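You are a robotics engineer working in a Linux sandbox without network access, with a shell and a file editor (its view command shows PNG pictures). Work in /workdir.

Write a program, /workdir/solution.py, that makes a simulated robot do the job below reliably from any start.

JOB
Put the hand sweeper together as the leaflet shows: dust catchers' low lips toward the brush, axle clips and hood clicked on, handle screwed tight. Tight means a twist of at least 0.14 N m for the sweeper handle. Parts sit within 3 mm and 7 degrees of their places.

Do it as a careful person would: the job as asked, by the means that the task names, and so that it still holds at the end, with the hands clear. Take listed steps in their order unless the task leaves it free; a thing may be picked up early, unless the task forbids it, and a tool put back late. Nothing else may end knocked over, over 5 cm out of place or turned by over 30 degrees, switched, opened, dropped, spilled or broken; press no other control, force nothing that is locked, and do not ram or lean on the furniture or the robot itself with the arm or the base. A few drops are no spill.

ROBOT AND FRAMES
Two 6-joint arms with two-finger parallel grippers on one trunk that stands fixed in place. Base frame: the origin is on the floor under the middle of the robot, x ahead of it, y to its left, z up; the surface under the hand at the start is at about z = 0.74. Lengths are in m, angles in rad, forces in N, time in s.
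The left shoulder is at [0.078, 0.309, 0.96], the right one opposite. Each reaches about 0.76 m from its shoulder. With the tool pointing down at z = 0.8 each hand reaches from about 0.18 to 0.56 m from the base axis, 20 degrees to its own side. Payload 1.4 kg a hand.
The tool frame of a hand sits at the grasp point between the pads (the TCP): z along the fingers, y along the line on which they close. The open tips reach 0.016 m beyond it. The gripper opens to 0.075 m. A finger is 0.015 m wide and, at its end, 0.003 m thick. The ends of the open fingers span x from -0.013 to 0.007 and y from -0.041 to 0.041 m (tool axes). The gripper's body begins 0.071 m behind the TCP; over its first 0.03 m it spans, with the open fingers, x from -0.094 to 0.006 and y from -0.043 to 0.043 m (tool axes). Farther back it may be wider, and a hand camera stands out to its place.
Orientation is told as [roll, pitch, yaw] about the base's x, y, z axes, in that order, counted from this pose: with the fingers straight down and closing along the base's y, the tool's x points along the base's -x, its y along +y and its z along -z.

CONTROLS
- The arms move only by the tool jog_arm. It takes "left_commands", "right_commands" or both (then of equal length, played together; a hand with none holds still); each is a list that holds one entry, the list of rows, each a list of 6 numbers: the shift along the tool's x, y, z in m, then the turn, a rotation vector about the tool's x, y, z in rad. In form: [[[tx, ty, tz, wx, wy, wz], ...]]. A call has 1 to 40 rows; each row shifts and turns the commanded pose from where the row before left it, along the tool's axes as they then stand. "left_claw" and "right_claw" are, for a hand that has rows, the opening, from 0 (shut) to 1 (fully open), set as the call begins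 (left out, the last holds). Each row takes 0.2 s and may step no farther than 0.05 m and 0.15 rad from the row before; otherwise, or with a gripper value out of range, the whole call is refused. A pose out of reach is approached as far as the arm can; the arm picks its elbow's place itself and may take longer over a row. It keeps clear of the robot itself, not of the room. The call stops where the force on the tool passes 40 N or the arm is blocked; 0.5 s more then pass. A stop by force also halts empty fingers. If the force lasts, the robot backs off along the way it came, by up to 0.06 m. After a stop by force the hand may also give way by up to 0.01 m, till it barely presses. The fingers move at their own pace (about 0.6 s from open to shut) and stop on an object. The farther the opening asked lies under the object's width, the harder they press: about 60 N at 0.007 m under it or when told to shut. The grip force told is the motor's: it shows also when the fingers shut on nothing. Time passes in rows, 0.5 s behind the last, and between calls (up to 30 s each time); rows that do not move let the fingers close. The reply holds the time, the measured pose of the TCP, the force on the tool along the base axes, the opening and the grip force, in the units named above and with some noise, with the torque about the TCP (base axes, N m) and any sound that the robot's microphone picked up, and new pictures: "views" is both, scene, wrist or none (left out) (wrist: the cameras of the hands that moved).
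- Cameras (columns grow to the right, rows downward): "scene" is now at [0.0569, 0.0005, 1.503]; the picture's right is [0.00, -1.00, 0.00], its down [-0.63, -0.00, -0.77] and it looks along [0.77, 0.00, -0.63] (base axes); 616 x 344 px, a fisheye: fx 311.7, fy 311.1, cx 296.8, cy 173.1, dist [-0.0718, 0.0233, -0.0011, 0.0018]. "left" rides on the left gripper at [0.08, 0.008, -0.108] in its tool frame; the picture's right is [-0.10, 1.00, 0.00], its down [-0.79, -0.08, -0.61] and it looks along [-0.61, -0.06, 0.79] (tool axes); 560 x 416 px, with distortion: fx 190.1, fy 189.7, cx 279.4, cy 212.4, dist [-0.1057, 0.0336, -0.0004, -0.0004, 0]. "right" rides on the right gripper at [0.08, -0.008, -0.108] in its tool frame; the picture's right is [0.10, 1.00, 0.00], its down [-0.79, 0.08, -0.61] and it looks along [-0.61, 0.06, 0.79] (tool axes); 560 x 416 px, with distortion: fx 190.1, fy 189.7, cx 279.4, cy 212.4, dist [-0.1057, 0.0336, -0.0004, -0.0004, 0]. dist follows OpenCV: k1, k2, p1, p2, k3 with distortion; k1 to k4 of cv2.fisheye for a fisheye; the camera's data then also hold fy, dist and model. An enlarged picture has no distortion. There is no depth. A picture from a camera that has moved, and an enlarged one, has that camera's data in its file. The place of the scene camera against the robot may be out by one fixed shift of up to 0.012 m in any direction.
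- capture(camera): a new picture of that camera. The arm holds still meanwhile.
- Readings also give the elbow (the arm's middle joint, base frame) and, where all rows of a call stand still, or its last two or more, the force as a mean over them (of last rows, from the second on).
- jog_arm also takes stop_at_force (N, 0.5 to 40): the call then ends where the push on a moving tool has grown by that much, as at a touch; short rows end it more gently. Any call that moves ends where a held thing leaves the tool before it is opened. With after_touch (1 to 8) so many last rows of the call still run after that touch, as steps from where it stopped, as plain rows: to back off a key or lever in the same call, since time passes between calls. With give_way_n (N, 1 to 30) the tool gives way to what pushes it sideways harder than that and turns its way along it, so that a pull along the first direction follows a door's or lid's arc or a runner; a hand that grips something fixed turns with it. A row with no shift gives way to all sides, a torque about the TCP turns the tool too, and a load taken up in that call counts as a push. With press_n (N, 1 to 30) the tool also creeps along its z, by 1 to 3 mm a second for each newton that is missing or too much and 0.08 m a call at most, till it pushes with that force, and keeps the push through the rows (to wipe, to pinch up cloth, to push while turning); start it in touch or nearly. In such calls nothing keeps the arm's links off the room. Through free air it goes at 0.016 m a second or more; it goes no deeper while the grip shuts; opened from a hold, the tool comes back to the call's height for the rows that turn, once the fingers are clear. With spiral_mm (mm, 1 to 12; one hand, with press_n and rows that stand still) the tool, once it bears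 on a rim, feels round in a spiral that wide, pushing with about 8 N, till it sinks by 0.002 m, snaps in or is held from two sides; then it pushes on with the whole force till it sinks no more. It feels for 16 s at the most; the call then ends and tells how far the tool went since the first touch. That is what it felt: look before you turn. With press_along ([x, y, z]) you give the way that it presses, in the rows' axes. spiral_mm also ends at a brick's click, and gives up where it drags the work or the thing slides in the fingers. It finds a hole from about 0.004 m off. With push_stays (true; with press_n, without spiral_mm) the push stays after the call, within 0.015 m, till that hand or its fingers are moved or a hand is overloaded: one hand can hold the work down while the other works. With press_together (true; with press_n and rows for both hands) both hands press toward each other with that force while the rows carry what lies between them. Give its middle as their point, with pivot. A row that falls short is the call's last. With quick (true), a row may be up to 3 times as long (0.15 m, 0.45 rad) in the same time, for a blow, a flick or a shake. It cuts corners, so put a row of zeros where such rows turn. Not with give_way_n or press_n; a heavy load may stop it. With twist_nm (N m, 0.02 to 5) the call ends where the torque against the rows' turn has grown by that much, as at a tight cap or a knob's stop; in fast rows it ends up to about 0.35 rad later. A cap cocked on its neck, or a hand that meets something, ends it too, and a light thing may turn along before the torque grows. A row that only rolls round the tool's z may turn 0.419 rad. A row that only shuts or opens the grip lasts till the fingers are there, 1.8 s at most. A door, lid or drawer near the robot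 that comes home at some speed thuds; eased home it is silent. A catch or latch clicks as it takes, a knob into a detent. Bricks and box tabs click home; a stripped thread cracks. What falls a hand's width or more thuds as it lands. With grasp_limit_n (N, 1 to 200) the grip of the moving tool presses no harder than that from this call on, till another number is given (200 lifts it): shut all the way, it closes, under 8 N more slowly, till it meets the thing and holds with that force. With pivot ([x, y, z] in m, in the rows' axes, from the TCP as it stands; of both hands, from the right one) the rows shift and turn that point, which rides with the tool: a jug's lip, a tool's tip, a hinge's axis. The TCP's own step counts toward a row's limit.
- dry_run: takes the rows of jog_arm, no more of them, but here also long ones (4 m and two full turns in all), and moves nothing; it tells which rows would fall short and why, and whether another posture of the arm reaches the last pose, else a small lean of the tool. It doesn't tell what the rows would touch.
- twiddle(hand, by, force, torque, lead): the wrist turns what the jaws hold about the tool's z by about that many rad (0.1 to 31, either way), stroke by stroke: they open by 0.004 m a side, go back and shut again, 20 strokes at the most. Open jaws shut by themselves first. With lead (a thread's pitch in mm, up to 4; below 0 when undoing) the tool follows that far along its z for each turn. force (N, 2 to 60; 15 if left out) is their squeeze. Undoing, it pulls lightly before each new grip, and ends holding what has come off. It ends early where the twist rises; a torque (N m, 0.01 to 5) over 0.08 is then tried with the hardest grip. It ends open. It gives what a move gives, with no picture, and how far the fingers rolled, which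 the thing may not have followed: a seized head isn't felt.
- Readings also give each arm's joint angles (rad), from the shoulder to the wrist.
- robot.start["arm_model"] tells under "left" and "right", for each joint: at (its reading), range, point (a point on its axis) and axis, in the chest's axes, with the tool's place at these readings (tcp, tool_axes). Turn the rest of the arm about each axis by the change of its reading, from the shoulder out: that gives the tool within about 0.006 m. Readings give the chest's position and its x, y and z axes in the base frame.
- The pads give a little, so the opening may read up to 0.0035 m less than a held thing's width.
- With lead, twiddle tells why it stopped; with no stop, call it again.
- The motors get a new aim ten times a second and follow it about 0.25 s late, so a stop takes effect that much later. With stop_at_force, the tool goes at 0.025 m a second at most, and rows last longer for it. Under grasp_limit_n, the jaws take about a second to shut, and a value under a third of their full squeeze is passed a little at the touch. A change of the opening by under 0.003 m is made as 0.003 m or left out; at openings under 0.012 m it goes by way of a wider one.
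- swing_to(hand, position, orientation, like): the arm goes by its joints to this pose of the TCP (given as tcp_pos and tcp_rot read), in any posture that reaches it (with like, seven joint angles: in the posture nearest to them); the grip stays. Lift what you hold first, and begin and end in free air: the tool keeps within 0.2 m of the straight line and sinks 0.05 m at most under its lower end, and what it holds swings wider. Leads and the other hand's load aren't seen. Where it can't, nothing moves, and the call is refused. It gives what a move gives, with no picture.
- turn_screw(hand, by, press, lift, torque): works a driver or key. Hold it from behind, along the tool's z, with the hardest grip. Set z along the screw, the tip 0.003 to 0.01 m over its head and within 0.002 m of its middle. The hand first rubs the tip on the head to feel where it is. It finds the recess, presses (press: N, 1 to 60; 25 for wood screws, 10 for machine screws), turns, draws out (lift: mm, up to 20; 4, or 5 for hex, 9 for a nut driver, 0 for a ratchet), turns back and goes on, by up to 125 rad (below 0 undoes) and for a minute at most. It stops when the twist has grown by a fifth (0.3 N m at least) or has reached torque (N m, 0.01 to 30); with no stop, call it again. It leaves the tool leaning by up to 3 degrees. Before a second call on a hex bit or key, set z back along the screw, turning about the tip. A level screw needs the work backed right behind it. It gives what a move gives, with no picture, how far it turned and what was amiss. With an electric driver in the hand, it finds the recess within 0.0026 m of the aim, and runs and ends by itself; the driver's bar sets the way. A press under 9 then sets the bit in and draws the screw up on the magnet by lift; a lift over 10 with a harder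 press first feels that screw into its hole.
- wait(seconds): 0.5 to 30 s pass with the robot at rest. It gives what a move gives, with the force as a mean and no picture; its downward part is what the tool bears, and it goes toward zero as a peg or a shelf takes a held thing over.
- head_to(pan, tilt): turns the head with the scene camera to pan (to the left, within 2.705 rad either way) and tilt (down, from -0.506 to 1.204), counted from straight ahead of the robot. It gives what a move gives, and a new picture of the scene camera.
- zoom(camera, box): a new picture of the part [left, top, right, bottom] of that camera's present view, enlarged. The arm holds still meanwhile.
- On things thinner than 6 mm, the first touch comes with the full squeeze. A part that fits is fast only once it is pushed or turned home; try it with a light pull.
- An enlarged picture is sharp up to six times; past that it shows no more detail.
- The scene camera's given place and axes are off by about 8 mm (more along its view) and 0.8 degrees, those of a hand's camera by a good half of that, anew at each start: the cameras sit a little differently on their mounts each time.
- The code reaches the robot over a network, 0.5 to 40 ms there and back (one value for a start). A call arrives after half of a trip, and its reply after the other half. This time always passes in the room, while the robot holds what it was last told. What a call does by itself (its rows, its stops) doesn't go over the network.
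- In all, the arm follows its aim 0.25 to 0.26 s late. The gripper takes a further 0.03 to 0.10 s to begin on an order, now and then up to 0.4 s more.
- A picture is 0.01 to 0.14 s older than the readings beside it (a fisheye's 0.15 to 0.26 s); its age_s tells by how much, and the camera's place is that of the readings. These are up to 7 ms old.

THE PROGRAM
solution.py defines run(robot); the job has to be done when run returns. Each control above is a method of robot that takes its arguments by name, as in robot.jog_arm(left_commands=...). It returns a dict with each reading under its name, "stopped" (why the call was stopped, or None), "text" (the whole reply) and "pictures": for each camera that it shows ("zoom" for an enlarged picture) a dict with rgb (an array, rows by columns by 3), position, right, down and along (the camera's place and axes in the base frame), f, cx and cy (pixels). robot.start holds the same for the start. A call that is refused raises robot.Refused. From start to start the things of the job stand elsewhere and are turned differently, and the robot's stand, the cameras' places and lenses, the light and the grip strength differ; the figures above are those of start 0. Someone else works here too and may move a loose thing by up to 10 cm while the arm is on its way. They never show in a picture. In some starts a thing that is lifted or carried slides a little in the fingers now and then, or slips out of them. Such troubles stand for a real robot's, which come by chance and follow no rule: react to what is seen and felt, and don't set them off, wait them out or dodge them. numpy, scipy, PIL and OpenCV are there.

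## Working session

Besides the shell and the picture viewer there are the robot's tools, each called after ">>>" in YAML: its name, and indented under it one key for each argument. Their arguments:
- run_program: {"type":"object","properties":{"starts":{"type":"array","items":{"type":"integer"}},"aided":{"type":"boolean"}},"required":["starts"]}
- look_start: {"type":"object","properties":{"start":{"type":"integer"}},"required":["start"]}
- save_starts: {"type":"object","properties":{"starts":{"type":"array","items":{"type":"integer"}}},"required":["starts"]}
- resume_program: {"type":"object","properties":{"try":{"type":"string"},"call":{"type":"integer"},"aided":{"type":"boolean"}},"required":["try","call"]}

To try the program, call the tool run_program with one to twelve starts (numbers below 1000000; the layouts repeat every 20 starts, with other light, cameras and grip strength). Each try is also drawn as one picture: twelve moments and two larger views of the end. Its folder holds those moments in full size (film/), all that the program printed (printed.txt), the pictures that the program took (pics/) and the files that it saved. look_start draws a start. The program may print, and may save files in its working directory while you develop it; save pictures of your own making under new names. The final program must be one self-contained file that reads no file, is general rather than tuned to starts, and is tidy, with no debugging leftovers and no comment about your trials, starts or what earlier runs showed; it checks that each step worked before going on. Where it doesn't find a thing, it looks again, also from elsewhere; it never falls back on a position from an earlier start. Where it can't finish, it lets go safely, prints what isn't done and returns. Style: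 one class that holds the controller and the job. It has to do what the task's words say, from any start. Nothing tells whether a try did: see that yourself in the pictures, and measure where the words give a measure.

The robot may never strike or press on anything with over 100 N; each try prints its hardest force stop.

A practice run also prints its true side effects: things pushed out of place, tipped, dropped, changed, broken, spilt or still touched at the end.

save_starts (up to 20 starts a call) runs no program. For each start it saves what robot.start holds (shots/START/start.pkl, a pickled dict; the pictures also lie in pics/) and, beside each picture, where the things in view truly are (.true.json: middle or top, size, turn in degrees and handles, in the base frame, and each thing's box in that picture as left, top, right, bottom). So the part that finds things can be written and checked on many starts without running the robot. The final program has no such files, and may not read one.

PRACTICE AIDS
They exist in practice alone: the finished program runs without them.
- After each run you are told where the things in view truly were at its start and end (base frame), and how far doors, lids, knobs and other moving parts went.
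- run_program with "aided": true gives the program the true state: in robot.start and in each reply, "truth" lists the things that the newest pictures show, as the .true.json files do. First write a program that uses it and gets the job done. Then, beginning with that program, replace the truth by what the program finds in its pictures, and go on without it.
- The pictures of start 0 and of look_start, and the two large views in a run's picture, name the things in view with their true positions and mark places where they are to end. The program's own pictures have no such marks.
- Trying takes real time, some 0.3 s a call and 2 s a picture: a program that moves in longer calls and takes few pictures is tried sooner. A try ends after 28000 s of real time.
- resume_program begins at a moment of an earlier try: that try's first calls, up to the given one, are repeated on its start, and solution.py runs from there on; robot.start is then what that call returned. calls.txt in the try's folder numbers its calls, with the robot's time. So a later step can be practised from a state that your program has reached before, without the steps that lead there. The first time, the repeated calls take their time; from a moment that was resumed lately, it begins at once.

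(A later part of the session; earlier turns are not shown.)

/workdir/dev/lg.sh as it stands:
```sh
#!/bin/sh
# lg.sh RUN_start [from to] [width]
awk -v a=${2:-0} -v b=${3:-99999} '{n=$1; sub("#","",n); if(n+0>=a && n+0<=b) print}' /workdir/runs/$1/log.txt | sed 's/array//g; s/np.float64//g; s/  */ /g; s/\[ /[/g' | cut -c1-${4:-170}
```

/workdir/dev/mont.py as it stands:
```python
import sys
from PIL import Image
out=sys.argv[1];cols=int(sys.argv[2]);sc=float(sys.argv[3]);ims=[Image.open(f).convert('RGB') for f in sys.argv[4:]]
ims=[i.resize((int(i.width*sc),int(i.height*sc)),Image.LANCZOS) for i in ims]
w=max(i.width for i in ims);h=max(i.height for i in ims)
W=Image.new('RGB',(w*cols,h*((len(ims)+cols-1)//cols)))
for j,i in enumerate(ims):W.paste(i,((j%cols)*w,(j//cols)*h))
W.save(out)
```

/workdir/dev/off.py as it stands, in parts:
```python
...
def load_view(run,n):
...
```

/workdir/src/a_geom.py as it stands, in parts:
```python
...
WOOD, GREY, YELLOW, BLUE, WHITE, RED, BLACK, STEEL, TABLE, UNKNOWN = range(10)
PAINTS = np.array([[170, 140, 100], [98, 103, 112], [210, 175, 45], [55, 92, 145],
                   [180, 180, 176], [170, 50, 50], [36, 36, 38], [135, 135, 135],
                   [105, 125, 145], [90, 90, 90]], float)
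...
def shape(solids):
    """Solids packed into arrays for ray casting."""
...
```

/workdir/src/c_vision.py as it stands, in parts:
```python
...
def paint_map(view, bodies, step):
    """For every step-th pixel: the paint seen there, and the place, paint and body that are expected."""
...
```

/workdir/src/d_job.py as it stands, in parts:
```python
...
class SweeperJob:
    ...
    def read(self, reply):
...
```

>>> run_program:
  starts: [80,82,83,85,87,90,91,93,94,96,98,99]
  aided: true

```text
start 80: the program ran to its end; ended at 828 s after 418 calls; force stops 0; side effects: none; picture: runs/049_start80/film.png
truly, at the start (base frame, m): brush roller middle [0.352, -0.117, 0.769], turned 0.0 degrees; sweeper wheel middle [0.361, 0.238, 0.769], turned 0.0 degrees; sweeper wheel middle [0.362, 0.178, 0.769], turned 0.0 degrees; sweeper wheel middle [0.362, 0.118, 0.769], turned 0.0 degrees; sweeper wheel middle [0.362, 0.058, 0.769], turned 0.0 degrees; brush comb middle [0.417, -0.117, 0.769], turned -90.0 degrees; brush comb middle [0.457, -0.117, 0.769], turned -90.0 degrees; dust catcher middle [0.331, 0.354, 0.772], turned 84.0 degrees; dust catcher middle [0.422, 0.423, 0.772], turned -90.0 degrees; axle clip middle [0.538, -0.096, 0.753], turned -118.0 degrees; axle clip middle [0.604, -0.041, 0.753], turned 2.0 degrees; sweeper hood middle [0.544, 0.423, 0.777], turned -90.0 degrees; sweeper handle middle [0.597, -0.217, 0.82], turned -90.0 degrees; sweeper work board middle [0.472, 0.148, 0.756], turned -90.0 degrees; sweeper frame middle [0.512, 0.148, 0.766], turned -90.0 degrees
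truly, at the end (base frame, m): brush roller middle [0.512, 0.149, 0.77], turned -180.0 degrees; sweeper wheel middle [0.362, 0.238, 0.769], turned -180.0 degrees; sweeper wheel middle [0.362, 0.178, 0.769], turned 0.0 degrees; sweeper wheel middle [0.362, 0.118, 0.769], turned 0.0 degrees; sweeper wheel middle [0.362, 0.058, 0.769], turned 0.0 degrees; brush comb middle [0.537, 0.148, 0.783], turned -90.0 degrees; brush comb middle [0.457, -0.117, 0.769], turned -90.0 degrees; dust catcher middle [0.331, 0.354, 0.772], turned 84.0 degrees; dust catcher middle [0.563, 0.148, 0.776], turned 90.0 degrees; axle clip middle [0.538, -0.096, 0.753], turned -118.0 degrees; axle clip middle [0.604, -0.041, 0.753], turned 2.0 degrees; sweeper hood middle [0.513, 0.149, 0.799], turned -90.0 degrees; sweeper handle middle [0.513, 0.149, 0.89], turned 58.0 degrees; sweeper frame middle [0.513, 0.149, 0.766], turned -90.0 degrees; sweeper work board middle [0.472, 0.148, 0.756], turned -90.0 degrees; staff t-shirt middle [0.768, 0.255, 0.786], its own corners (two of the hem, then the upper outer ends) [[0.671, 0.296, 0.742], [0.702, 0.279, 0.741], [0.671, 0.215, 0.771], [0.673, 0.229, 0.744]], the middle of its top edge [0.827, 0.233, 0.819], 12% lying open
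['wheel FAILED', 'brush roller ok', 'dust catcher ok', 'brush comb ok', 'hood ok', 'handle ok']

start 82: the program ran to its end; ended at 780 s after 381 calls; force stops 0; side effects: none; picture: runs/049_start82/film.png
truly, at the start (base frame, m): brush roller middle [0.402, -0.117, 0.769], turned 0.0 degrees; sweeper wheel middle [0.412, 0.238, 0.769], turned 0.0 degrees; sweeper wheel middle [0.412, 0.178, 0.769], turned 0.0 degrees; sweeper wheel middle [0.412, 0.118, 0.769], turned 0.0 degrees; sweeper wheel middle [0.412, 0.058, 0.769], turned 0.0 degrees; brush comb middle [0.467, -0.117, 0.769], turned -90.0 degrees; brush comb middle [0.507, -0.117, 0.769], turned -90.0 degrees; dust catcher middle [0.4, 0.423, 0.772], turned -90.0 degrees; dust catcher middle [0.472, 0.423, 0.772], turned -90.0 degrees; axle clip middle [0.566, -0.064, 0.759], turned -24.0 degrees; axle clip middle [0.661, -0.092, 0.753], turned -168.0 degrees; sweeper hood middle [0.594, 0.423, 0.777], turned -90.0 degrees; sweeper handle middle [0.647, -0.217, 0.82], turned -90.0 degrees
truly, at the end (base frame, m): sweeper wheel middle [0.412, 0.238, 0.769], turned 0.0 degrees; sweeper wheel middle [0.412, 0.178, 0.769], turned 0.0 degrees; sweeper wheel middle [0.412, 0.118, 0.769], turned 0.0 degrees; sweeper wheel middle [0.412, 0.058, 0.769], turned 0.0 degrees; brush comb middle [0.507, -0.117, 0.769], turned -90.0 degrees; dust catcher middle [0.4, 0.423, 0.772], turned -90.0 degrees; dust catcher middle [0.613, 0.148, 0.776], turned 90.0 degrees; axle clip middle [0.566, -0.064, 0.759], turned -25.0 degrees; axle clip middle [0.661, -0.092, 0.753], turned -168.0 degrees; sweeper hood middle [0.561, 0.148, 0.799], turned -90.0 degrees; sweeper handle middle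 [0.561, 0.148, 0.89], turned -124.0 degrees; sweeper frame middle [0.561, 0.148, 0.766], turned -90.0 degrees; sweeper work board middle [0.522, 0.148, 0.756], turned -90.0 degrees; staff t-shirt middle [0.819, 0.254, 0.786], its own corners (two of the hem, then the upper outer ends) [[0.721, 0.296, 0.742], [0.752, 0.278, 0.741], [0.721, 0.215, 0.771], [0.723, 0.228, 0.744]], the middle of its top edge [0.877, 0.233, 0.819], 12% lying open
['wheel FAILED', 'brush roller ok', 'dust catcher ok', 'brush comb ok', 'hood ok', 'handle ok']

start 83: the program ran to its end; ended at 676 s after 344 calls; force stops 0; side effects: none; picture: runs/049_start83/film.png
truly, at the start (base frame, m): brush roller middle [0.302, -0.117, 0.769], turned 0.0 degrees; sweeper wheel middle [0.312, 0.238, 0.769], turned 0.0 degrees; sweeper wheel middle [0.312, 0.178, 0.769], turned 0.0 degrees; sweeper wheel middle [0.312, 0.118, 0.769], turned 0.0 degrees; sweeper wheel middle [0.312, 0.058, 0.769], turned 0.0 degrees; brush comb middle [0.367, -0.117, 0.769], turned -90.0 degrees; brush comb middle [0.407, -0.117, 0.769], turned -90.0 degrees; dust catcher middle [0.3, 0.423, 0.772], turned -90.0 degrees; dust catcher middle [0.372, 0.423, 0.772], turned -90.0 degrees; axle clip middle [0.565, 0.071, 0.753], turned 176.0 degrees; axle clip middle [0.557, -0.122, 0.753], turned 26.0 degrees; sweeper hood middle [0.494, 0.423, 0.777], turned -90.0 degrees; sweeper handle middle [0.547, -0.217, 0.82], turned -90.0 degrees; sweeper work board middle [0.422, 0.148, 0.756], turned -90.0 degrees; sweeper frame middle [0.462, 0.148, 0.766], turned -90.0 degrees; hand sweeper leaflet middle [0.726, -0.119, 0.873], turned -90.0 degrees
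truly, at the end (base frame, m): brush roller middle [0.463, 0.148, 0.77], turned 180.0 degrees; sweeper wheel middle [0.312, 0.239, 0.769], turned -1.0 degrees; sweeper wheel middle [0.312, 0.179, 0.769], turned 0.0 degrees; sweeper wheel middle [0.312, 0.119, 0.769], turned 0.0 degrees; sweeper wheel middle [0.312, 0.059, 0.769], turned 0.0 degrees; brush comb middle [0.488, 0.149, 0.783], turned -90.0 degrees; brush comb middle [0.407, -0.116, 0.769], turned -90.0 degrees; dust catcher middle [0.3, 0.424, 0.772], turned -90.0 degrees; dust catcher middle [0.514, 0.149, 0.776], turned 90.0 degrees; axle clip middle [0.565, 0.071, 0.753], turned 176.0 degrees; axle clip middle [0.557, -0.122, 0.753], turned 26.0 degrees; sweeper hood middle [0.463, 0.149, 0.799], turned -90.0 degrees; sweeper handle middle [0.463, 0.149, 0.89], turned -75.0 degrees; sweeper frame middle [0.463, 0.149, 0.766], turned -90.0 degrees; sweeper work board middle [0.422, 0.149, 0.756], turned -90.0 degrees; staff t-shirt middle [0.719, 0.254, 0.786], its own corners (two of the hem, then the upper outer ends) [[0.621, 0.296, 0.742], [0.652, 0.278, 0.741], [0.621, 0.215, 0.771], [0.623, 0.228, 0.744]], the middle of its top edge [0.777, 0.233, 0.819], 12% lying open
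['wheel FAILED', 'brush roller ok', 'dust catcher ok', 'brush comb ok', 'hood ok', 'handle ok']

start 85: the program ran to its end; ended at 772 s after 373 calls; force stops 0; side effects: none; picture: runs/049_start85/film.png
truly, at the start (base frame, m): brush roller middle [0.352, -0.117, 0.769], turned 0.0 degrees; sweeper wheel middle [0.362, 0.238, 0.769], turned 0.0 degrees; sweeper wheel middle [0.362, 0.178, 0.769], turned 0.0 degrees; sweeper wheel middle [0.362, 0.118, 0.769], turned 0.0 degrees; sweeper wheel middle [0.362, 0.058, 0.769], turned 0.0 degrees; brush comb middle [0.417, -0.117, 0.769], turned -90.0 degrees; brush comb middle [0.457, -0.117, 0.769], turned -90.0 degrees; dust catcher middle [0.324, 0.412, 0.772], turned 116.0 degrees; dust catcher middle [0.422, 0.423, 0.772], turned -90.0 degrees; axle clip middle [0.535, -0.104, 0.753], turned -131.0 degrees; axle clip middle [0.445, -0.002, 0.753], turned 95.0 degrees; sweeper hood middle [0.544, 0.423, 0.777], turned -90.0 degrees; sweeper handle middle [0.597, -0.217, 0.82], turned -90.0 degrees; sweeper work board middle [0.472, 0.148, 0.756], turned -90.0 degrees; sweeper frame middle [0.512, 0.148, 0.766], turned -90.0 degrees
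truly, at the end (base frame, m): sweeper wheel middle [0.362, 0.238, 0.769], turned 0.0 degrees; sweeper wheel middle [0.362, 0.178, 0.769], turned 0.0 degrees; sweeper wheel middle [0.361, 0.118, 0.769], turned 0.0 degrees; sweeper wheel middle [0.361, 0.058, 0.769], turned 0.0 degrees; brush comb middle [0.433, -0.116, 0.76], turned -90.0 degrees; dust catcher middle [0.324, 0.412, 0.772], turned 116.0 degrees; axle clip middle [0.535, -0.104, 0.753], turned -132.0 degrees; axle clip middle [0.445, -0.002, 0.753], turned 95.0 degrees; sweeper hood middle [0.512, 0.148, 0.799], turned -90.0 degrees; sweeper handle middle [0.634, -0.194, 0.768], turned 73.0 degrees
['wheel FAILED', 'brush roller ok', 'dust catcher ok', 'brush comb ok', 'hood ok', 'handle FAILED']

start 87: the program ran to its end; ended at 631 s after 340 calls; force stops 0; side effects: none; picture: runs/049_start87/film.png
truly, at the start (base frame, m): brush roller middle [0.352, -0.167, 0.769], turned 0.0 degrees; sweeper wheel middle [0.362, 0.188, 0.769], turned 0.0 degrees; sweeper wheel middle [0.362, 0.128, 0.769], turned 0.0 degrees; sweeper wheel middle [0.362, 0.068, 0.769], turned 0.0 degrees; sweeper wheel middle [0.362, 0.008, 0.769], turned 0.0 degrees; brush comb middle [0.417, -0.167, 0.769], turned -90.0 degrees; brush comb middle [0.457, -0.167, 0.769], turned -90.0 degrees; dust catcher middle [0.332, 0.329, 0.772], turned -103.0 degrees; dust catcher middle [0.422, 0.373, 0.772], turned -90.0 degrees; axle clip middle [0.507, -0.147, 0.768], turned 0.0 degrees; axle clip middle [0.582, -0.153, 0.753], turned 46.0 degrees; sweeper hood middle [0.544, 0.373, 0.777], turned -90.0 degrees; sweeper handle middle [0.597, -0.267, 0.82], turned -90.0 degrees; sweeper work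 board middle [0.472, 0.098, 0.756], turned -90.0 degrees; sweeper frame middle [0.512, 0.098, 0.766], turned -90.0 degrees
truly, at the end (base frame, m): sweeper wheel middle [0.363, 0.189, 0.769], turned 180.0 degrees; sweeper wheel middle [0.363, 0.129, 0.769], turned 0.0 degrees; sweeper wheel middle [0.363, 0.069, 0.769], turned 0.0 degrees; sweeper wheel middle [0.363, 0.009, 0.769], turned 0.0 degrees; brush comb middle [0.458, -0.166, 0.769], turned -90.0 degrees; dust catcher middle [0.333, 0.33, 0.772], turned -103.0 degrees; dust catcher middle [0.564, 0.1, 0.776], turned 90.0 degrees; axle clip middle [0.508, -0.146, 0.768], turned 0.0 degrees; axle clip middle [0.583, -0.152, 0.753], turned 46.0 degrees; sweeper hood middle [0.514, 0.099, 0.799], turned -90.0 degrees; sweeper handle middle [0.514, 0.099, 0.89], turned -70.0 degrees; sweeper frame middle [0.514, 0.099, 0.766], turned -90.0 degrees; sweeper work board middle [0.473, 0.099, 0.756], turned -90.0 degrees; staff t-shirt middle [0.769, 0.204, 0.786], its own corners (two of the hem, then the upper outer ends) [[0.671, 0.246, 0.742], [0.702, 0.228, 0.741], [0.671, 0.165, 0.771], [0.673, 0.178, 0.744]], the middle of its top edge [0.827, 0.183, 0.819], 12% lying open; hand sweeper leaflet middle [0.788, -0.156, 0.873], turned -99.0 degrees
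['wheel FAILED', 'brush roller ok', 'dust catcher ok', 'brush comb ok', 'hood ok', 'handle ok']

start 90: the program ran to its end; ended at 642 s after 345 calls; force stops 0; side effects: none; picture: runs/049_start90/film.png
truly, at the start (base frame, m): brush roller middle [0.302, -0.167, 0.769], turned 0.0 degrees; sweeper wheel middle [0.312, 0.188, 0.769], turned 0.0 degrees; sweeper wheel middle [0.312, 0.128, 0.769], turned 0.0 degrees; sweeper wheel middle [0.312, 0.068, 0.769], turned 0.0 degrees; sweeper wheel middle [0.312, 0.008, 0.769], turned 0.0 degrees; brush comb middle [0.367, -0.167, 0.769], turned -90.0 degrees; brush comb middle [0.407, -0.167, 0.769], turned -90.0 degrees; dust catcher middle [0.3, 0.373, 0.772], turned -90.0 degrees; dust catcher middle [0.372, 0.373, 0.772], turned -90.0 degrees; axle clip middle [0.457, -0.147, 0.768], turned 0.0 degrees; axle clip middle [0.434, -0.042, 0.753], turned 89.0 degrees; sweeper hood middle [0.494, 0.373, 0.777], turned -90.0 degrees; sweeper handle middle [0.547, -0.267, 0.82], turned -90.0 degrees; sweeper work board middle [0.422, 0.098, 0.756], turned -90.0 degrees; sweeper frame middle [0.462, 0.098, 0.766], turned -90.0 degrees
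truly, at the end (base frame, m): sweeper wheel middle [0.312, 0.188, 0.769], turned -1.0 degrees; sweeper wheel middle [0.312, 0.128, 0.769], turned 0.0 degrees; sweeper wheel middle [0.312, 0.068, 0.769], turned 0.0 degrees; sweeper wheel middle [0.312, 0.008, 0.769], turned 0.0 degrees; brush comb middle [0.383, -0.166, 0.76], turned -90.0 degrees; dust catcher middle [0.3, 0.373, 0.772], turned -90.0 degrees; dust catcher middle [0.513, 0.099, 0.776], turned 90.0 degrees; axle clip middle [0.457, -0.147, 0.768], turned 0.0 degrees; axle clip middle [0.434, -0.042, 0.753], turned 89.0 degrees; sweeper hood middle [0.462, 0.099, 0.799], turned -90.0 degrees; sweeper handle middle [0.462, 0.099, 0.89], turned -91.0 degrees; sweeper frame middle [0.462, 0.099, 0.766], turned -90.0 degrees; sweeper work board middle [0.422, 0.098, 0.756], turned -90.0 degrees; staff t-shirt middle [0.719, 0.204, 0.786], its own corners (two of the hem, then the upper outer ends) [[0.621, 0.246, 0.742], [0.652, 0.228, 0.741], [0.621, 0.165, 0.771], [0.623, 0.178, 0.744]], the middle of its top edge [0.777, 0.183, 0.819], 12% lying open
['wheel FAILED', 'brush roller ok', 'dust catcher ok', 'brush comb ok', 'hood ok', 'handle ok']

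start 91: the program ran to its end; ended at 850 s after 400 calls; force stops 0; side effects: none; picture: runs/049_start91/film.png
truly, at the start (base frame, m): brush roller middle [0.352, -0.167, 0.769], turned 0.0 degrees; sweeper wheel middle [0.362, 0.188, 0.769], turned 0.0 degrees; sweeper wheel middle [0.362, 0.128, 0.769], turned 0.0 degrees; sweeper wheel middle [0.362, 0.068, 0.769], turned 0.0 degrees; sweeper wheel middle [0.362, 0.008, 0.769], turned 0.0 degrees; brush comb middle [0.417, -0.167, 0.769], turned -90.0 degrees; brush comb middle [0.457, -0.167, 0.769], turned -90.0 degrees; dust catcher middle [0.35, 0.373, 0.772], turned -90.0 degrees; dust catcher middle [0.422, 0.373, 0.772], turned -90.0 degrees; axle clip middle [0.507, -0.147, 0.768], turned 0.0 degrees; axle clip middle [0.548, -0.049, 0.753], turned -97.0 degrees; sweeper hood middle [0.547, 0.443, 0.777], turned 94.0 degrees; sweeper handle middle [0.597, -0.267, 0.82], turned -90.0 degrees; sweeper work board middle [0.472, 0.098, 0.756], turned -90.0 degrees; sweeper frame middle [0.512, 0.098, 0.766], turned -90.0 degrees
truly, at the end (base frame, m): sweeper wheel middle [0.381, 0.203, 0.769], turned -180.0 degrees; sweeper wheel middle [0.382, 0.142, 0.769], turned 0.0 degrees; sweeper wheel middle [0.381, 0.081, 0.769], turned -180.0 degrees; sweeper wheel middle [0.381, 0.021, 0.769], turned -180.0 degrees; brush comb middle [0.477, -0.153, 0.769], turned -90.0 degrees; dust catcher middle [0.368, 0.387, 0.772], turned -90.0 degrees; axle clip middle [0.527, -0.132, 0.768], turned 0.0 degrees; axle clip middle [0.568, -0.034, 0.753], turned -97.0 degrees; sweeper hood middle [0.531, 0.112, 0.799], turned 90.0 degrees; sweeper handle middle [0.414, 0.022, 0.762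], turned 5.0 degrees
['wheel FAILED', 'brush roller ok', 'dust catcher ok', 'brush comb ok', 'hood ok', 'handle FAILED']

start 93: the program ran to its end; ended at 791 s after 378 calls; force stops 0; side effects: none; picture: runs/049_start93/film.png
truly, at the start (base frame, m): brush roller middle [0.302, -0.167, 0.769], turned 0.0 degrees; sweeper wheel middle [0.312, 0.188, 0.769], turned 0.0 degrees; sweeper wheel middle [0.312, 0.128, 0.769], turned 0.0 degrees; sweeper wheel middle [0.312, 0.068, 0.769], turned 0.0 degrees; sweeper wheel middle [0.312, 0.008, 0.769], turned 0.0 degrees; brush comb middle [0.367, -0.167, 0.769], turned -90.0 degrees; brush comb middle [0.407, -0.167, 0.769], turned -90.0 degrees; dust catcher middle [0.293, 0.391, 0.772], turned 83.0 degrees; dust catcher middle [0.372, 0.373, 0.772], turned -90.0 degrees; axle clip middle [0.457, -0.147, 0.768], turned 0.0 degrees; axle clip middle [0.541, -0.124, 0.753], turned -160.0 degrees; sweeper hood middle [0.537, 0.445, 0.775], turned -81.0 degrees; sweeper handle middle [0.547, -0.267, 0.82], turned -90.0 degrees; sweeper work board middle [0.422, 0.098, 0.756], turned -90.0 degrees; sweeper frame middle [0.462, 0.098, 0.766], turned -90.0 degrees; hand sweeper leaflet middle [0.72, -0.172, 0.873], turned -89.0 degrees
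truly, at the end (base frame, m): brush roller middle [0.302, -0.171, 0.774], turned -4.0 degrees; sweeper wheel middle [0.312, 0.189, 0.769], turned -1.0 degrees; sweeper wheel middle [0.313, 0.128, 0.769], turned 0.0 degrees; sweeper wheel middle [0.312, 0.068, 0.769], turned 0.0 degrees; sweeper wheel middle [0.312, 0.008, 0.769], turned 0.0 degrees; brush comb middle [0.384, -0.165, 0.76], turned -91.0 degrees; brush comb middle [0.407, -0.167, 0.769], turned -90.0 degrees; dust catcher middle [0.293, 0.391, 0.772], turned 83.0 degrees; dust catcher middle [0.513, 0.099, 0.776], turned 90.0 degrees; axle clip middle [0.457, -0.147, 0.768], turned 0.0 degrees; axle clip middle [0.541, -0.124, 0.753], turned -160.0 degrees; sweeper hood middle [0.463, 0.099, 0.799], turned -90.0 degrees; sweeper handle middle [0.463, 0.099, 0.89], turned -88.0 degrees; sweeper frame middle [0.463, 0.099, 0.766], turned -90.0 degrees; sweeper work board middle [0.422, 0.098, 0.756], turned -90.0 degrees; staff t-shirt middle [0.719, 0.204, 0.786], its own corners (two of the hem, then the upper outer ends) [[0.621, 0.246, 0.742], [0.652, 0.228, 0.741], [0.621, 0.165, 0.771], [0.623, 0.178, 0.744]], the middle of its top edge [0.777, 0.183, 0.819], 12% lying open
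['wheel FAILED', 'brush roller FAILED', 'dust catcher ok', 'brush comb FAILED', 'hood ok', 'handle ok']

start 94: the program ran to its end; ended at 821 s after 401 calls; force stops 0; side effects: none; picture: runs/049_start94/film.png
truly, at the start (base frame, m): brush roller middle [0.352, -0.117, 0.769], turned 0.0 degrees; sweeper wheel middle [0.362, 0.238, 0.769], turned 0.0 degrees; sweeper wheel middle [0.362, 0.178, 0.769], turned 0.0 degrees; sweeper wheel middle [0.362, 0.118, 0.769], turned 0.0 degrees; sweeper wheel middle [0.362, 0.058, 0.769], turned 0.0 degrees; brush comb middle [0.417, -0.117, 0.769], turned -90.0 degrees; brush comb middle [0.457, -0.117, 0.769], turned -90.0 degrees; dust catcher middle [0.323, 0.364, 0.772], turned 69.0 degrees; dust catcher middle [0.422, 0.423, 0.772], turned -90.0 degrees; axle clip middle [0.525, -0.048, 0.759], turned 17.0 degrees; axle clip middle [0.615, -0.058, 0.753], turned 2.0 degrees; sweeper hood middle [0.542, 0.484, 0.777], turned 88.0 degrees; sweeper handle middle [0.597, -0.217, 0.82], turned -90.0 degrees; sweeper work board middle [0.472, 0.148, 0.756], turned -90.0 degrees; sweeper frame middle [0.512, 0.148, 0.766], turned -90.0 degrees
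truly, at the end (base frame, m): sweeper wheel middle [0.362, 0.237, 0.769], turned 0.0 degrees; sweeper wheel middle [0.362, 0.178, 0.769], turned 0.0 degrees; sweeper wheel middle [0.362, 0.118, 0.769], turned 0.0 degrees; sweeper wheel middle [0.362, 0.058, 0.769], turned 0.0 degrees; brush comb middle [0.417, -0.118, 0.769], turned -90.0 degrees; brush comb middle [0.457, -0.117, 0.769], turned -90.0 degrees; dust catcher middle [0.323, 0.364, 0.772], turned 69.0 degrees; axle clip middle [0.526, -0.048, 0.759], turned 17.0 degrees; axle clip middle [0.615, -0.058, 0.753], turned 2.0 degrees; sweeper hood middle [0.512, 0.149, 0.799], turned 90.0 degrees; sweeper handle middle [0.401, -0.016, 0.763], turned 140.0 degrees
['wheel FAILED', 'brush roller ok', 'dust catcher ok', 'brush comb FAILED', 'hood ok', 'handle FAILED']

start 96: the program ran to its end; ended at 896 s after 455 calls; force stops 0; side effects: none; picture: runs/049_start96/film.png
truly, at the start (base frame, m): brush roller middle [0.352, -0.167, 0.769], turned 0.0 degrees; sweeper wheel middle [0.362, 0.188, 0.769], turned 0.0 degrees; sweeper wheel middle [0.362, 0.128, 0.769], turned 0.0 degrees; sweeper wheel middle [0.362, 0.068, 0.769], turned 0.0 degrees; sweeper wheel middle [0.362, 0.008, 0.769], turned 0.0 degrees; brush comb middle [0.417, -0.167, 0.769], turned -90.0 degrees; brush comb middle [0.457, -0.167, 0.769], turned -90.0 degrees; dust catcher middle [0.35, 0.373, 0.772], turned -90.0 degrees; dust catcher middle [0.422, 0.373, 0.772], turned -90.0 degrees; axle clip middle [0.482, -0.042, 0.753], turned -89.0 degrees; axle clip middle [0.541, -0.134, 0.753], turned -60.0 degrees; sweeper hood middle [0.587, 0.429, 0.777], turned 16.0 degrees; sweeper handle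 middle [0.597, -0.267, 0.82], turned -90.0 degrees; sweeper work board middle [0.472, 0.098, 0.756], turned -90.0 degrees; sweeper frame middle [0.512, 0.098, 0.766], turned -90.0 degrees
truly, at the end (base frame, m): sweeper wheel middle [0.362, 0.188, 0.769], turned 0.0 degrees; sweeper wheel middle [0.362, 0.128, 0.769], turned 0.0 degrees; sweeper wheel middle [0.362, 0.068, 0.769], turned 0.0 degrees; sweeper wheel middle [0.362, 0.008, 0.769], turned 0.0 degrees; brush comb middle [0.418, -0.166, 0.769], turned -90.0 degrees; brush comb middle [0.458, -0.167, 0.769], turned -90.0 degrees; dust catcher middle [0.35, 0.373, 0.772], turned -90.0 degrees; axle clip middle [0.482, -0.042, 0.753], turned -89.0 degrees; axle clip middle [0.541, -0.134, 0.753], turned -59.0 degrees; sweeper hood middle [0.512, 0.098, 0.799], turned -90.0 degrees; sweeper handle middle [0.65, -0.199, 0.757], turned -51.0 degrees
['wheel FAILED', 'brush roller ok', 'dust catcher ok', 'brush comb FAILED', 'hood ok', 'handle FAILED']

start 98: the program ran to its end; ended at 992 s after 501 calls; force stops 0; side effects: none; picture: runs/049_start98/film.png
truly, at the start (base frame, m): brush roller middle [0.402, -0.117, 0.769], turned 0.0 degrees; sweeper wheel middle [0.411, 0.238, 0.769], turned 0.0 degrees; sweeper wheel middle [0.412, 0.178, 0.769], turned 0.0 degrees; sweeper wheel middle [0.412, 0.118, 0.769], turned 0.0 degrees; sweeper wheel middle [0.412, 0.058, 0.769], turned 0.0 degrees; brush comb middle [0.467, -0.117, 0.769], turned -90.0 degrees; brush comb middle [0.507, -0.117, 0.769], turned -90.0 degrees; dust catcher middle [0.374, 0.493, 0.772], turned -108.0 degrees; dust catcher middle [0.472, 0.423, 0.772], turned -90.0 degrees; axle clip middle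 [0.684, -0.043, 0.752], turned 8.0 degrees; axle clip middle [0.607, -0.097, 0.768], turned 0.0 degrees; sweeper hood middle [0.594, 0.423, 0.777], turned -90.0 degrees; sweeper handle middle [0.647, -0.217, 0.82], turned -90.0 degrees; sweeper work board middle [0.522, 0.148, 0.756], turned -90.0 degrees
truly, at the end (base frame, m): sweeper wheel middle [0.412, 0.238, 0.769], turned 0.0 degrees; sweeper wheel middle [0.411, 0.178, 0.769], turned 0.0 degrees; sweeper wheel middle [0.411, 0.118, 0.769], turned 0.0 degrees; sweeper wheel middle [0.411, 0.058, 0.769], turned 0.0 degrees; brush comb middle [0.507, -0.117, 0.769], turned -90.0 degrees; dust catcher middle [0.374, 0.493, 0.772], turned -108.0 degrees; axle clip middle [0.689, -0.043, 0.75], turned 10.0 degrees; axle clip middle [0.607, -0.097, 0.768], turned 0.0 degrees; sweeper hood middle [0.561, 0.149, 0.799], turned -90.0 degrees; sweeper handle middle [0.472, 0.006, 0.763], turned 88.0 degrees
['wheel FAILED', 'brush roller ok', 'dust catcher ok', 'brush comb ok', 'hood ok', 'handle FAILED']

start 99: the program ran to its end; ended at 781 s after 387 calls; force stops 0; side effects: none; picture: runs/049_start99/film.png
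truly, at the start (base frame, m): brush roller middle [0.302, -0.167, 0.769], turned 0.0 degrees; sweeper wheel middle [0.311, 0.188, 0.769], turned 0.0 degrees; sweeper wheel middle [0.312, 0.128, 0.769], turned 0.0 degrees; sweeper wheel middle [0.312, 0.068, 0.769], turned 0.0 degrees; sweeper wheel middle [0.312, 0.008, 0.769], turned 0.0 degrees; brush comb middle [0.367, -0.167, 0.769], turned -90.0 degrees; brush comb middle [0.407, -0.167, 0.769], turned -90.0 degrees; dust catcher middle [0.3, 0.373, 0.772], turned -90.0 degrees; dust catcher middle [0.372, 0.373, 0.772], turned -90.0 degrees; axle clip middle [0.457, -0.147, 0.768], turned 0.0 degrees; axle clip middle [0.553, -0.166, 0.753], turned -148.0 degrees; sweeper hood middle [0.519, 0.411, 0.777], turned -83.0 degrees; sweeper handle middle [0.547, -0.267, 0.82], turned -90.0 degrees; sweeper work board middle [0.422, 0.098, 0.756], turned -90.0 degrees; sweeper frame middle [0.462, 0.098, 0.766], turned -90.0 degrees
truly, at the end (base frame, m): sweeper wheel middle [0.311, 0.188, 0.769], turned 180.0 degrees; sweeper wheel middle [0.311, 0.128, 0.769], turned 0.0 degrees; sweeper wheel middle [0.311, 0.068, 0.769], turned 0.0 degrees; sweeper wheel middle [0.311, 0.008, 0.769], turned 0.0 degrees; brush comb middle [0.407, -0.167, 0.769], turned -90.0 degrees; dust catcher middle [0.327, 0.43, 0.772], turned -90.0 degrees; axle clip middle [0.457, -0.147, 0.768], turned 0.0 degrees; axle clip middle [0.551, -0.168, 0.753], turned -146.0 degrees; sweeper hood middle [0.462, 0.099, 0.799], turned -90.0 degrees; sweeper handle middle [0.462, 0.099, 0.89], turned -18.0 degrees; sweeper frame middle [0.462, 0.099, 0.766], turned -90.0 degrees; sweeper work board middle [0.422, 0.098, 0.756], turned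 -90.0 degrees; staff t-shirt middle [0.718, 0.205, 0.786], its own corners (two of the hem, then the upper outer ends) [[0.621, 0.246, 0.742], [0.652, 0.229, 0.741], [0.621, 0.165, 0.771], [0.623, 0.179, 0.744]], the middle of its top edge [0.777, 0.183, 0.819], 12% lying open; hand sweeper leaflet middle [0.741, -0.184, 0.873], turned -85.0 degrees
['wheel FAILED', 'brush roller ok', 'dust catcher ok', 'brush comb ok', 'hood ok', 'handle ok']
```

```bash
cd /workdir; dev/lg.sh 049_start80 12 70 260 | cut -c1-260 | head -40
```

```text
#14 t53 look left [(0.78, 340)] at [44.76 191.67 165.98] surprise [-5.07 1.21 -4.49 -1.87 2.45 3.94]
#14 t53 == checkpoint 
#14 t53 plan wheel (0.1, 'left', 'put', ([76., 94., 24., 0., 0., 0.])) cpu 0.1
#14 t53 PICK (to drop) left wheel
#16 t56 look left [(0.86, 760)] at [-117.65 96.08 86.73] surprise [-1.26 5.71 -1.6 0.19 0.14 -0.18]
#16 t56 refit wheel [(0.84, 42)] [-110.66 90.04 20.49 -0. 0. -0. ] by [-0.16 0.04 -0.01 -0. 0. -0. ]
#16 t56 find wheel [(0.84, 42)] [-110.66 90.04 20.49 -0. 0. -0. ]
#19 t59 look left [(0.88, 690)] at [-117.29 90.06 66.44] surprise [-0.36 -0.19 0.64 -0.03 -0.11 -0.06]
#19 t59 refit wheel [(0.83, 52)] [-110.62 90.25 20.48 0. -0. -0.02] by [0.04 0.21 -0.01 0.01 -0. -0.01]
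#20 t62 GRIP miss [0.94 -0.17 -0.58 0.05 0.15 0.09]
#24 t68 DROPPED wheel opening 0.0
#24 t68 SETBACK dropped
#24 t68 == checkpoint recover
#29 t73 spotted [('wheel', None)]
#31 t85 look left [(0.91, 225)] at [59.48 267.2 168.85] surprise [0.95 -2.78 -1.39 -0.55 0.02 0.02]
#31 t85 spotted [('wheel', ([79.05, 98.16, 11.45, 69.9 , 0.19, 130.32]))]
#31 t85 TRUTH [([-101.0, 87.0, 22.0], -180.0, 90), ([-101.0, 27.0, 22.0], 0.0, 90), ([-101.0, -33.0, 22.0], 0.0, 90), ([-101.0, -93.0, 22.0], 0.0, 90)]
#31 t85 plan wheel None cpu 0.5
#31 t85 SETBACK no wheel is found within reach
#31 t85 == checkpoint recover
#36 t93 spotted [('wheel', None)]
#38 t104 look left [(0.9, 223)] at [58.7 269.45 169.88] surprise [-0.39 -0.57 -0.02 -0.05 -0.09 0.02]
#38 t104 spotted [('wheel', None)]
#40 t109 look left [(0.88, 345)] at [-61.22 270.67 168.21] surprise [-0.96 0.38 -1.16 -0.21 -0.1 0.28]
#40 t109 spotted [('wheel', None)]
#42 t113 look left [(0.9, 574)] at [-20.9 60.7 170.43] surprise [-0.51 0.57 1.74 0.52 -0.22 -0.49]
#42 t113 spotted [('wheel', None)]
#45 t123 look right [(0.94, 305)] at [59.38 -270.64 170.91] surprise [0.18 0.47 0.85 0.05 -0.05 0.08]
#45 t123 spotted [('wheel', None)]
#47 t127 look right [(0.95, 431)] at [-59.9 -270.21 169.19] surprise [0.78 0.39 0.21 -0.05 0.07 0.09]
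#47 t127 spotted [('wheel', None)]
#49 t132 look right [(0.89, 599)] at [-21.93 -62.32 168.54] surprise [-1.71 -1.44 -1.16 -0.27 0.37 0.03]
#49 t132 spotted [('wheel', ([14.75, 72.16, 35.78, -70.41, -0.1 , 161.96]))]
#49 t132 TRUTH [([-99.0, 85.0, 22.0], -180.0, 90), ([-99.0, 25.0, 22.0], 0.0, 90), ([-99.0, -35.0, 22.0], 0.0, 90), ([-99.0, -95.0, 22.0], 0.0, 90)]
#49 t132 plan wheel ((56.3), 'left', 'drag', ([3.71, 98.94, 11.5 , -70. , -0. , -103.24])) cpu 20.9
#49 t132 PULL left wheel [14.75 72.16 35.78 -70.41 -0.1 161.96] tool [56.52 39.68 19.87 -17.5 -9.85 25.7 ] [-47.5 82.27 0. ] to [3.71 98.94 11.5 -70. -0. -103.24]
#52 t166 look left [(0.87, 874)] at [56.17 40.1 64.96] surprise [0.07 -0.08 -0.82 0.45 -0.03 0.19]
#52 t166 find wheel [(0.18, 235), (0.1, 94), (0.12, 105), (0.32, 171), (0.4, 93), (0.33, 73), (0.21, 177), (0.11, 47), (0.12, 72), (0.21, 171), (0.14, 45), (0.2, 71), (0.26, 227), (0.29, 61), (0.22, 65), (0.27, 102), (0.22, 55), (0.18, 84), (0.22, 175), (0.23,
#52 t166 SETBACK the wheel is not where it was
#52 t166 == checkpoint recover
```

```bash
cd /workdir; for r in 85 91 93 94 96 98; do echo == $r; grep -E "DROPPED|SETBACK|FAILED|spotted|TRUTH|PULL|PICK|stopped'|thud" runs/049_start$r/log.txt | sed 's/array//g; s/np.float64//g; s/  */ /g; s/\[ /[/g' | awk '/FAILED wheel/{f=1;next} f' | awk '/DROPPED/{buf=""} {buf=buf"\n"substr($0,1,150)} /FAILED/{print buf}' | grep -v "SETBACK dropped" | uniq -f2 | head -34; done
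```

```text
== 85

#300 t601 DROPPED handle opening 0.0
#305 t607 spotted [('handle', None)]
#318 t640 TRUTH [([166.0, -333.0, 23.0], 73.0, 105)]
#318 t640 SETBACK no handle is found within reach
#323 t649 spotted [('handle', None)]
#336 t682 TRUTH [([167.0, -332.0, 23.0], 73.0, 105)]
#336 t682 SETBACK no handle is found within reach
#341 t690 spotted [('handle', None)]
#354 t724 TRUTH [([167.0, -331.0, 23.0], 73.0, 105)]
#354 t724 SETBACK no handle is found within reach
#359 t732 spotted [('handle', None)]
#372 t766 TRUTH [([167.0, -331.0, 23.0], 73.0, 105)]
#372 t766 SETBACK no handle is found within reach
#372 t766 FAILED handle
== 91

#330 t630 DROPPED handle opening 26.0
#345 t652 SETBACK the handle is not in the fingers as it was
#356 t676 spotted [('handle', None)]
#369 t716 spotted [('handle', ([-79.44, -1.27, 11.03, -0.01, 85.97, -88.48]))]
#369 t716 TRUTH [([-76.0, -50.0, 28.0], 3.0, 90)]
#369 t716 PULL left handle [-79.44 -1.27 11.03 -0.01 85.97 -88.48] tool [-69.93 4.38 20.01 0. -32. -54.75] [-0. -36. 0.] to [-78.71 -25.63 11. -0. 86.
#382 t756 SETBACK no handle is found within reach
#387 t771 spotted [('handle', None)]
#393 t789 spotted [('handle', ([-81.35, -24.88, 9.28, 2.55, 87.68, -83.33]))]
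#393 t789 TRUTH [([-77.0, -72.0, 25.0], 5.0, 90)]
#393 t789 PICK left handle [-81.35 -24.88 9.28 81.16 74.72 -4.42] tool [16.26 -21.59 -91.38]
#395 t802 SETBACK the handle lies otherwise than it seemed
#397 t816 PICK left handle [-82.63 -22.68 10.89 77.1 74.61 -8.39] tool [15.4 -13.05 -88.58]
#399 t824 SETBACK the handle lies otherwise than it seemed
#399 t824 FAILED handle
== 93

#105 t309 DROPPED brush roller opening 0.0
#110 t317 spotted [('brush roller', None)]
#123 t342 TRUTH [([-106.0, -280.0, 26.0], -5.0, 87)]
#123 t342 SETBACK no brush roller is found within reach
#128 t350 spotted [('brush roller', None)]
#141 t375 TRUTH [([-107.0, -279.0, 27.0], -5.0, 87)]
#141 t375 SETBACK no brush roller is found within reach
#146 t383 spotted [('brush roller', None)]
#159 t409 TRUTH [([-107.0, -279.0, 27.0], -5.0, 87)]
#159 t409 SETBACK no brush roller is found within reach
#164 t416 spotted [('brush roller', None)]
#177 t441 TRUTH [([-107.0, -279.0, 28.0], -5.0, 87)]
#177 t441 SETBACK no brush roller is found within reach
#177 t441 FAILED brush roller

#253 t564 DROPPED brush comb opening 0.0
#258 t573 spotted [('brush comb', ([-44.77, -259.93, 2.84, -1.13, 3.26, -1.22]))]
#258 t573 TRUTH [([-24.0, -275.0, 13.0], -91.0, 90), ([-1.0, -277.0, 22.0], -90.0, 0)]
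#258 t573 PICK left brush comb [-44.77 -259.93 2.84 -1.13 3.26 -1.22] tool [-1.59 -44.73 -0.04]
#260 t585 SETBACK the brush comb is not where it was
#265 t598 spotted [('brush comb', ([-44.7 , -262.67, 2.49, 0.35, 2.95, -0.48]))]
#265 t598 TRUTH [([-24.0, -275.0, 13.0], -91.0, 90), ([-1.0, -277.0, 22.0], -90.0, 0)]
#265 t598 PICK right brush comb [-44.7 -262.67 2.49 0.35 2.95 -0.48] tool [0.44 -37.05 -0.77]
#267 t606 SETBACK the brush comb is not where it was
#272 t615 spotted [('brush comb', ([-42.33, -263.36, -0. , -0.03, 0. , 179.34]))]
#272 t615 TRUTH [([-25.0, -274.0, 14.0], -91.0, 90), ([-2.0, -276.0, 23.0], -90.0, 0)]
#272 t615 PICK left brush comb [-42.33 -263.36 -0. -0.03 0. 179.34] tool [0.04 -40. -0.68]
#274 t628 SETBACK the brush comb is not where it was
#279 t640 spotted [('brush comb', ([-44.17, -263.08, 2.58, 1.65, -1.57, 178.41]))]
#279 t640 TRUTH [([-25.0, -274.0, 14.0], -91.0, 90), ([-2.0, -276.0, 23.0], -90.0, 0)]
#279 t640 PICK left brush comb [-44.17 -263.08 2.58 1.65 -1.57 178.41] tool [-2.39 -46.4 0.19]
#281 t652 SETBACK the brush comb lies otherwise than it seemed
#281 t652 FAILED brush comb
== 94

#186 t412 DROPPED brush comb opening 0.0
#191 t420 spotted [('brush comb', None)]
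#204 t445 TRUTH [([-63.0, -263.0, 25.0], -90.0, 0), ([-23.0, -262.0, 25.0], -90.0, 0)]
#204 t445 SETBACK no brush comb is found within reach
#209 t454 spotted [('brush comb', None)]
#222 t480 TRUTH [([-63.0, -262.0, 26.0], -90.0, 0), ([-23.0, -261.0, 26.0], -90.0, 0)]
#222 t480 SETBACK no brush comb is found within reach
#227 t490 spotted [('brush comb', None)]
#240 t516 TRUTH [([-63.0, -263.0, 26.0], -90.0, 0), ([-23.0, -262.0, 26.0], -90.0, 0)]
#240 t516 SETBACK no brush comb is found within reach
#245 t525 spotted [('brush comb', None)]
#258 t550 TRUTH [([-63.0, -263.0, 26.0], -90.0, 0), ([-23.0, -262.0, 26.0], -90.0, 0)]
#258 t550 SETBACK no brush comb is found within reach
#258 t550 FAILED brush comb

#334 t656 DROPPED handle opening 25.9
#340 t665 SETBACK the handle is not in the fingers as it was
#351 t690 spotted [('handle', None)]
#364 t724 TRUTH [([-78.0, -160.0, 21.0], 140.0, 91)]
#364 t724 SETBACK no handle is found within reach
#369 t734 spotted [('handle', None)]
#382 t769 TRUTH [([-78.0, -159.0, 21.0], 140.0, 91)]
#382 t769 SETBACK no handle is found within reach
#387 t779 spotted [('handle', None)]
#400 t813 TRUTH [([-79.0, -159.0, 21.0], 140.0, 91)]
#400 t813 SETBACK no handle is found within reach
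#400 t813 FAILED handle
== 96

#231 t473 DROPPED brush comb opening 0.0
#236 t481 spotted [('brush comb', None)]
#249 t507 TRUTH [([-53.0, -260.0, 24.0], -90.0, 0), ([-13.0, -261.0, 24.0], -90.0, 0)]
#249 t507 SETBACK no brush comb is found within reach
#254 t516 spotted [('brush comb', None)]
#267 t541 TRUTH [([-53.0, -260.0, 24.0], -90.0, 0), ([-13.0, -261.0, 24.0], -90.0, 0)]
#267 t541 SETBACK no brush comb is found within reach
#272 t550 spotted [('brush comb', None)]
#285 t576 TRUTH [([-53.0, -260.0, 25.0], -90.0, 0), ([-13.0, -261.0, 25.0], -90.0, 0)]
#285 t576 SETBACK no brush comb is found within reach
#290 t585 spotted [('brush comb', None)]
#303 t610 TRUTH [([-53.0, -261.0, 25.0], -90.0, 0), ([-13.0, -262.0, 25.0], -90.0, 0)]
#303 t610 SETBACK no brush comb is found within reach
#303 t610 FAILED brush comb

#393 t742 DROPPED handle opening 0.0
#398 t748 spotted [('handle', None)]
#400 t755 spotted [('handle', ([-14.24, 112.4 , 14.41, 1.9 , 83.72, 6.69]))]
#400 t755 TRUTH [([179.0, -293.0, 13.0], -51.0, 93)]
#400 t755 SETBACK no handle is found within reach
#405 t764 spotted [('handle', None)]
#418 t798 TRUTH [([179.0, -292.0, 13.0], -51.0, 93)]
#418 t798 SETBACK no handle is found within reach
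#423 t806 spotted [('handle', None)]
#436 t839 TRUTH [([179.0, -292.0, 14.0], -51.0, 93)]
#436 t839 SETBACK no handle is found within reach
#441 t848 spotted [('handle', None)]
#454 t890 TRUTH [([180.0, -291.0, 14.0], -51.0, 93)]
#454 t890 SETBACK no handle is found within reach
#454 t890 FAILED handle
== 98

#456 t799 DROPPED handle opening 26.0
#462 t808 SETBACK the handle is not in the fingers as it was
#473 t836 spotted [('handle', None)]
#486 t897 TRUTH [([-48.0, -148.0, 20.0], 88.0, 90)]
#486 t897 SETBACK no handle is found within reach
#491 t911 spotted [('handle', ([-117.31, -140.38, -2.59, 0.34, 1.76, 108. ]))]
#491 t911 TRUTH [([-48.0, -148.0, 20.0], 88.0, 90)]
#491 t911 PICK left handle [-117.31 -140.38 -2.59 0.13 -1.79 -87.01] tool [0.24 -56.79 -87.2 ]
#493 t935 SETBACK the handle is not where it was
#498 t952 spotted [('handle', ([-119.33, -139.97, -0.25, 0.1 , -0.21, 144. ]))]
#498 t952 TRUTH [([-48.0, -148.0, 20.0], 88.0, 90)]
#498 t952 PICK left handle [-119.33 -139.97 -0.25 -0.23 0.02 -96. ] tool [-0.32 -44.98 -95.77]
#500 t976 SETBACK the handle is not where it was
#500 t976 FAILED handle
```

```bash
cd /workdir; ls runs/049_start85/ov | tail -34 | tr '\n' ' '; python3 dev/mont.py /tmp/m.jpg 3 0.62 runs/049_start85/ov/0305.jpg runs/049_start85/ov/0314.jpg runs/049_start94/ov/0351.jpg runs/049_start94/ov/0364.jpg runs/049_start96/ov/0414.jpg runs/049_start98/ov/0486.jpg
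```

```text
0336.jpg 0336.pkl 0340.jpg 0340.pkl 0341.jpg 0341.pkl 0343.jpg 0343.pkl 0345.jpg 0345.pkl 0347.jpg 0347.pkl 0350.jpg 0350.pkl 0352.jpg 0352.pkl 0354.jpg 0354.pkl 0358.jpg 0358.pkl 0359.jpg 0359.pkl 0361.jpg 0361.pkl 0363.jpg 0363.pkl 0365.jpg 0365.pkl 0368.jpg 0368.pkl 0370.jpg 0370.pkl 0372.jpg 0372.pkl 
```

View /tmp/m.jpg

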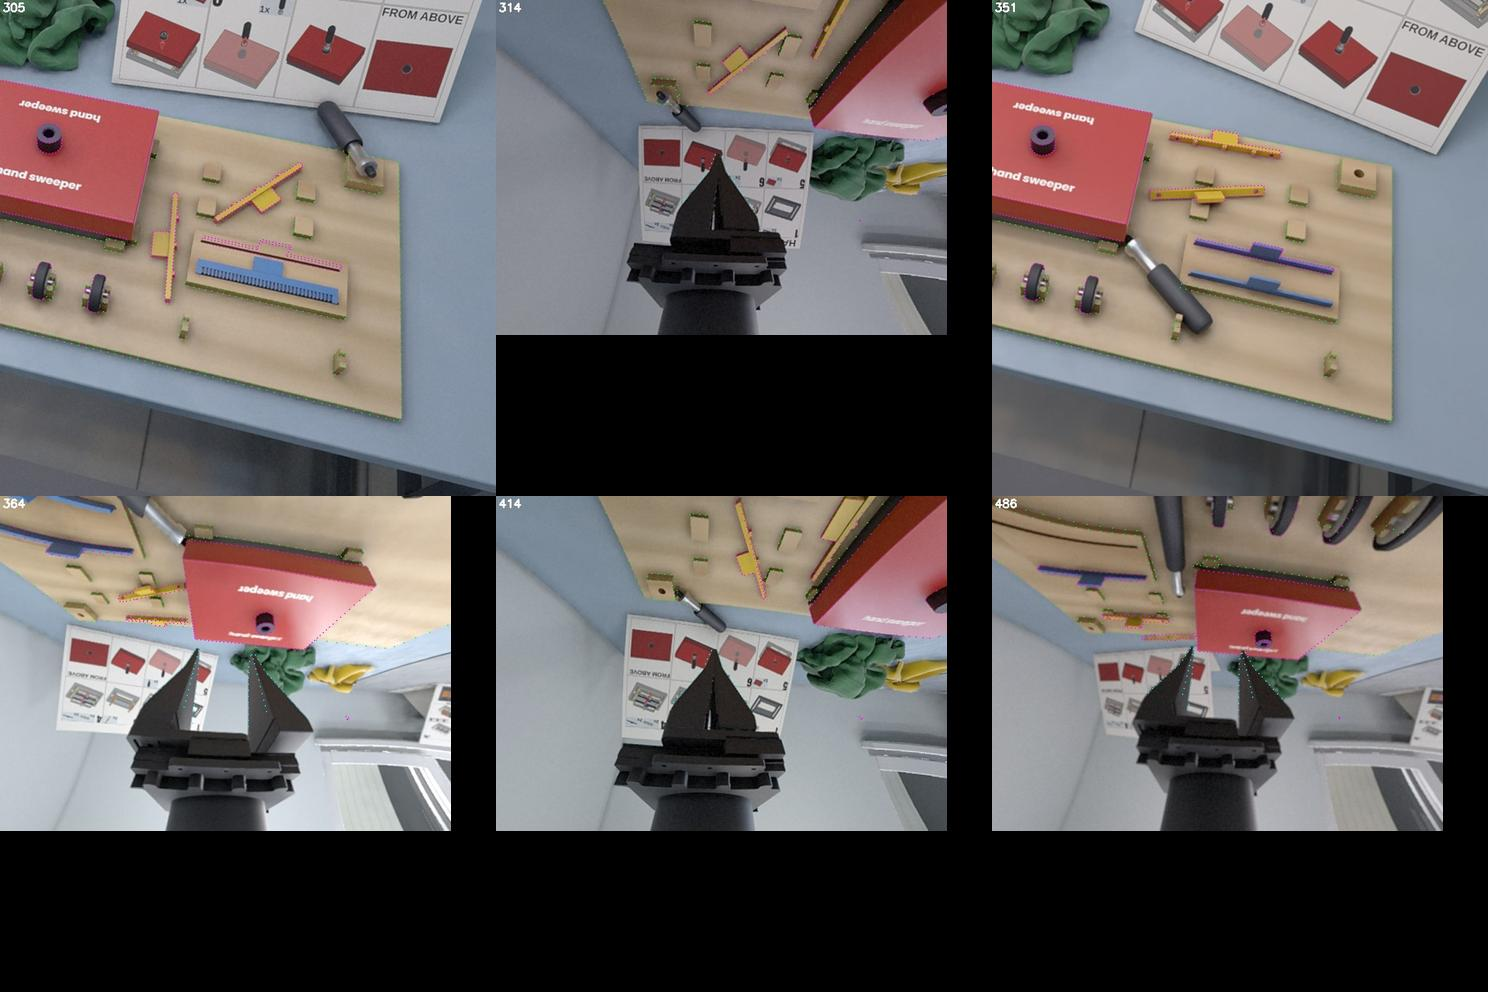

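```bash
cd /workdir; cat > /tmp/p.py <<'E'
exec(open('/workdir/dev/off.py').read())
ims=[]
for run,n in (('049_start94',351),('049_start85',305),('049_start80',28),('049_start93',110),('049_start94',191),('049_start98',473)):
    v=load_view(run,n);pm=paint_map(v,v.bodies,3)
    im=PAINTS[pm.seen].astype(np.uint8)[:,:,::-1];im=cv2.resize(im,None,fx=3,fy=3,interpolation=cv2.INTER_NEAREST)
    raw=v.rgb.astype(np.uint8)[:,:,::-1]
    cv2.imwrite(f'/tmp/p{len(ims)}.jpg',np.hstack([raw,im[:raw.shape[0],:raw.shape[1]]]));ims.append(f'/tmp/p{len(ims)}.jpg')
    if n==351:
        wood=(pm.expected==WOOD);c=v.rgb[::3,::3];g=PAINTS[WOOD]/np.median(c[wood],axis=0);print(v.size,g)
        for x,y in((240,365),(232,372),(248,358),(220,345)):print((v.rgb[y,x]*g).round())
print(*ims)
E
python3 /tmp/p.py; python3 dev/mont.py /tmp/m.jpg 2 0.6 /tmp/p[0-5].jpg
```

```text
[616 616] [1.13 1.11 1.01]
[51. 53. 53.]
[71. 70. 70.]
[50. 31. 12.]
[63. 66. 64.]
/tmp/p0.jpg /tmp/p1.jpg /tmp/p2.jpg /tmp/p3.jpg /tmp/p4.jpg /tmp/p5.jpg
```

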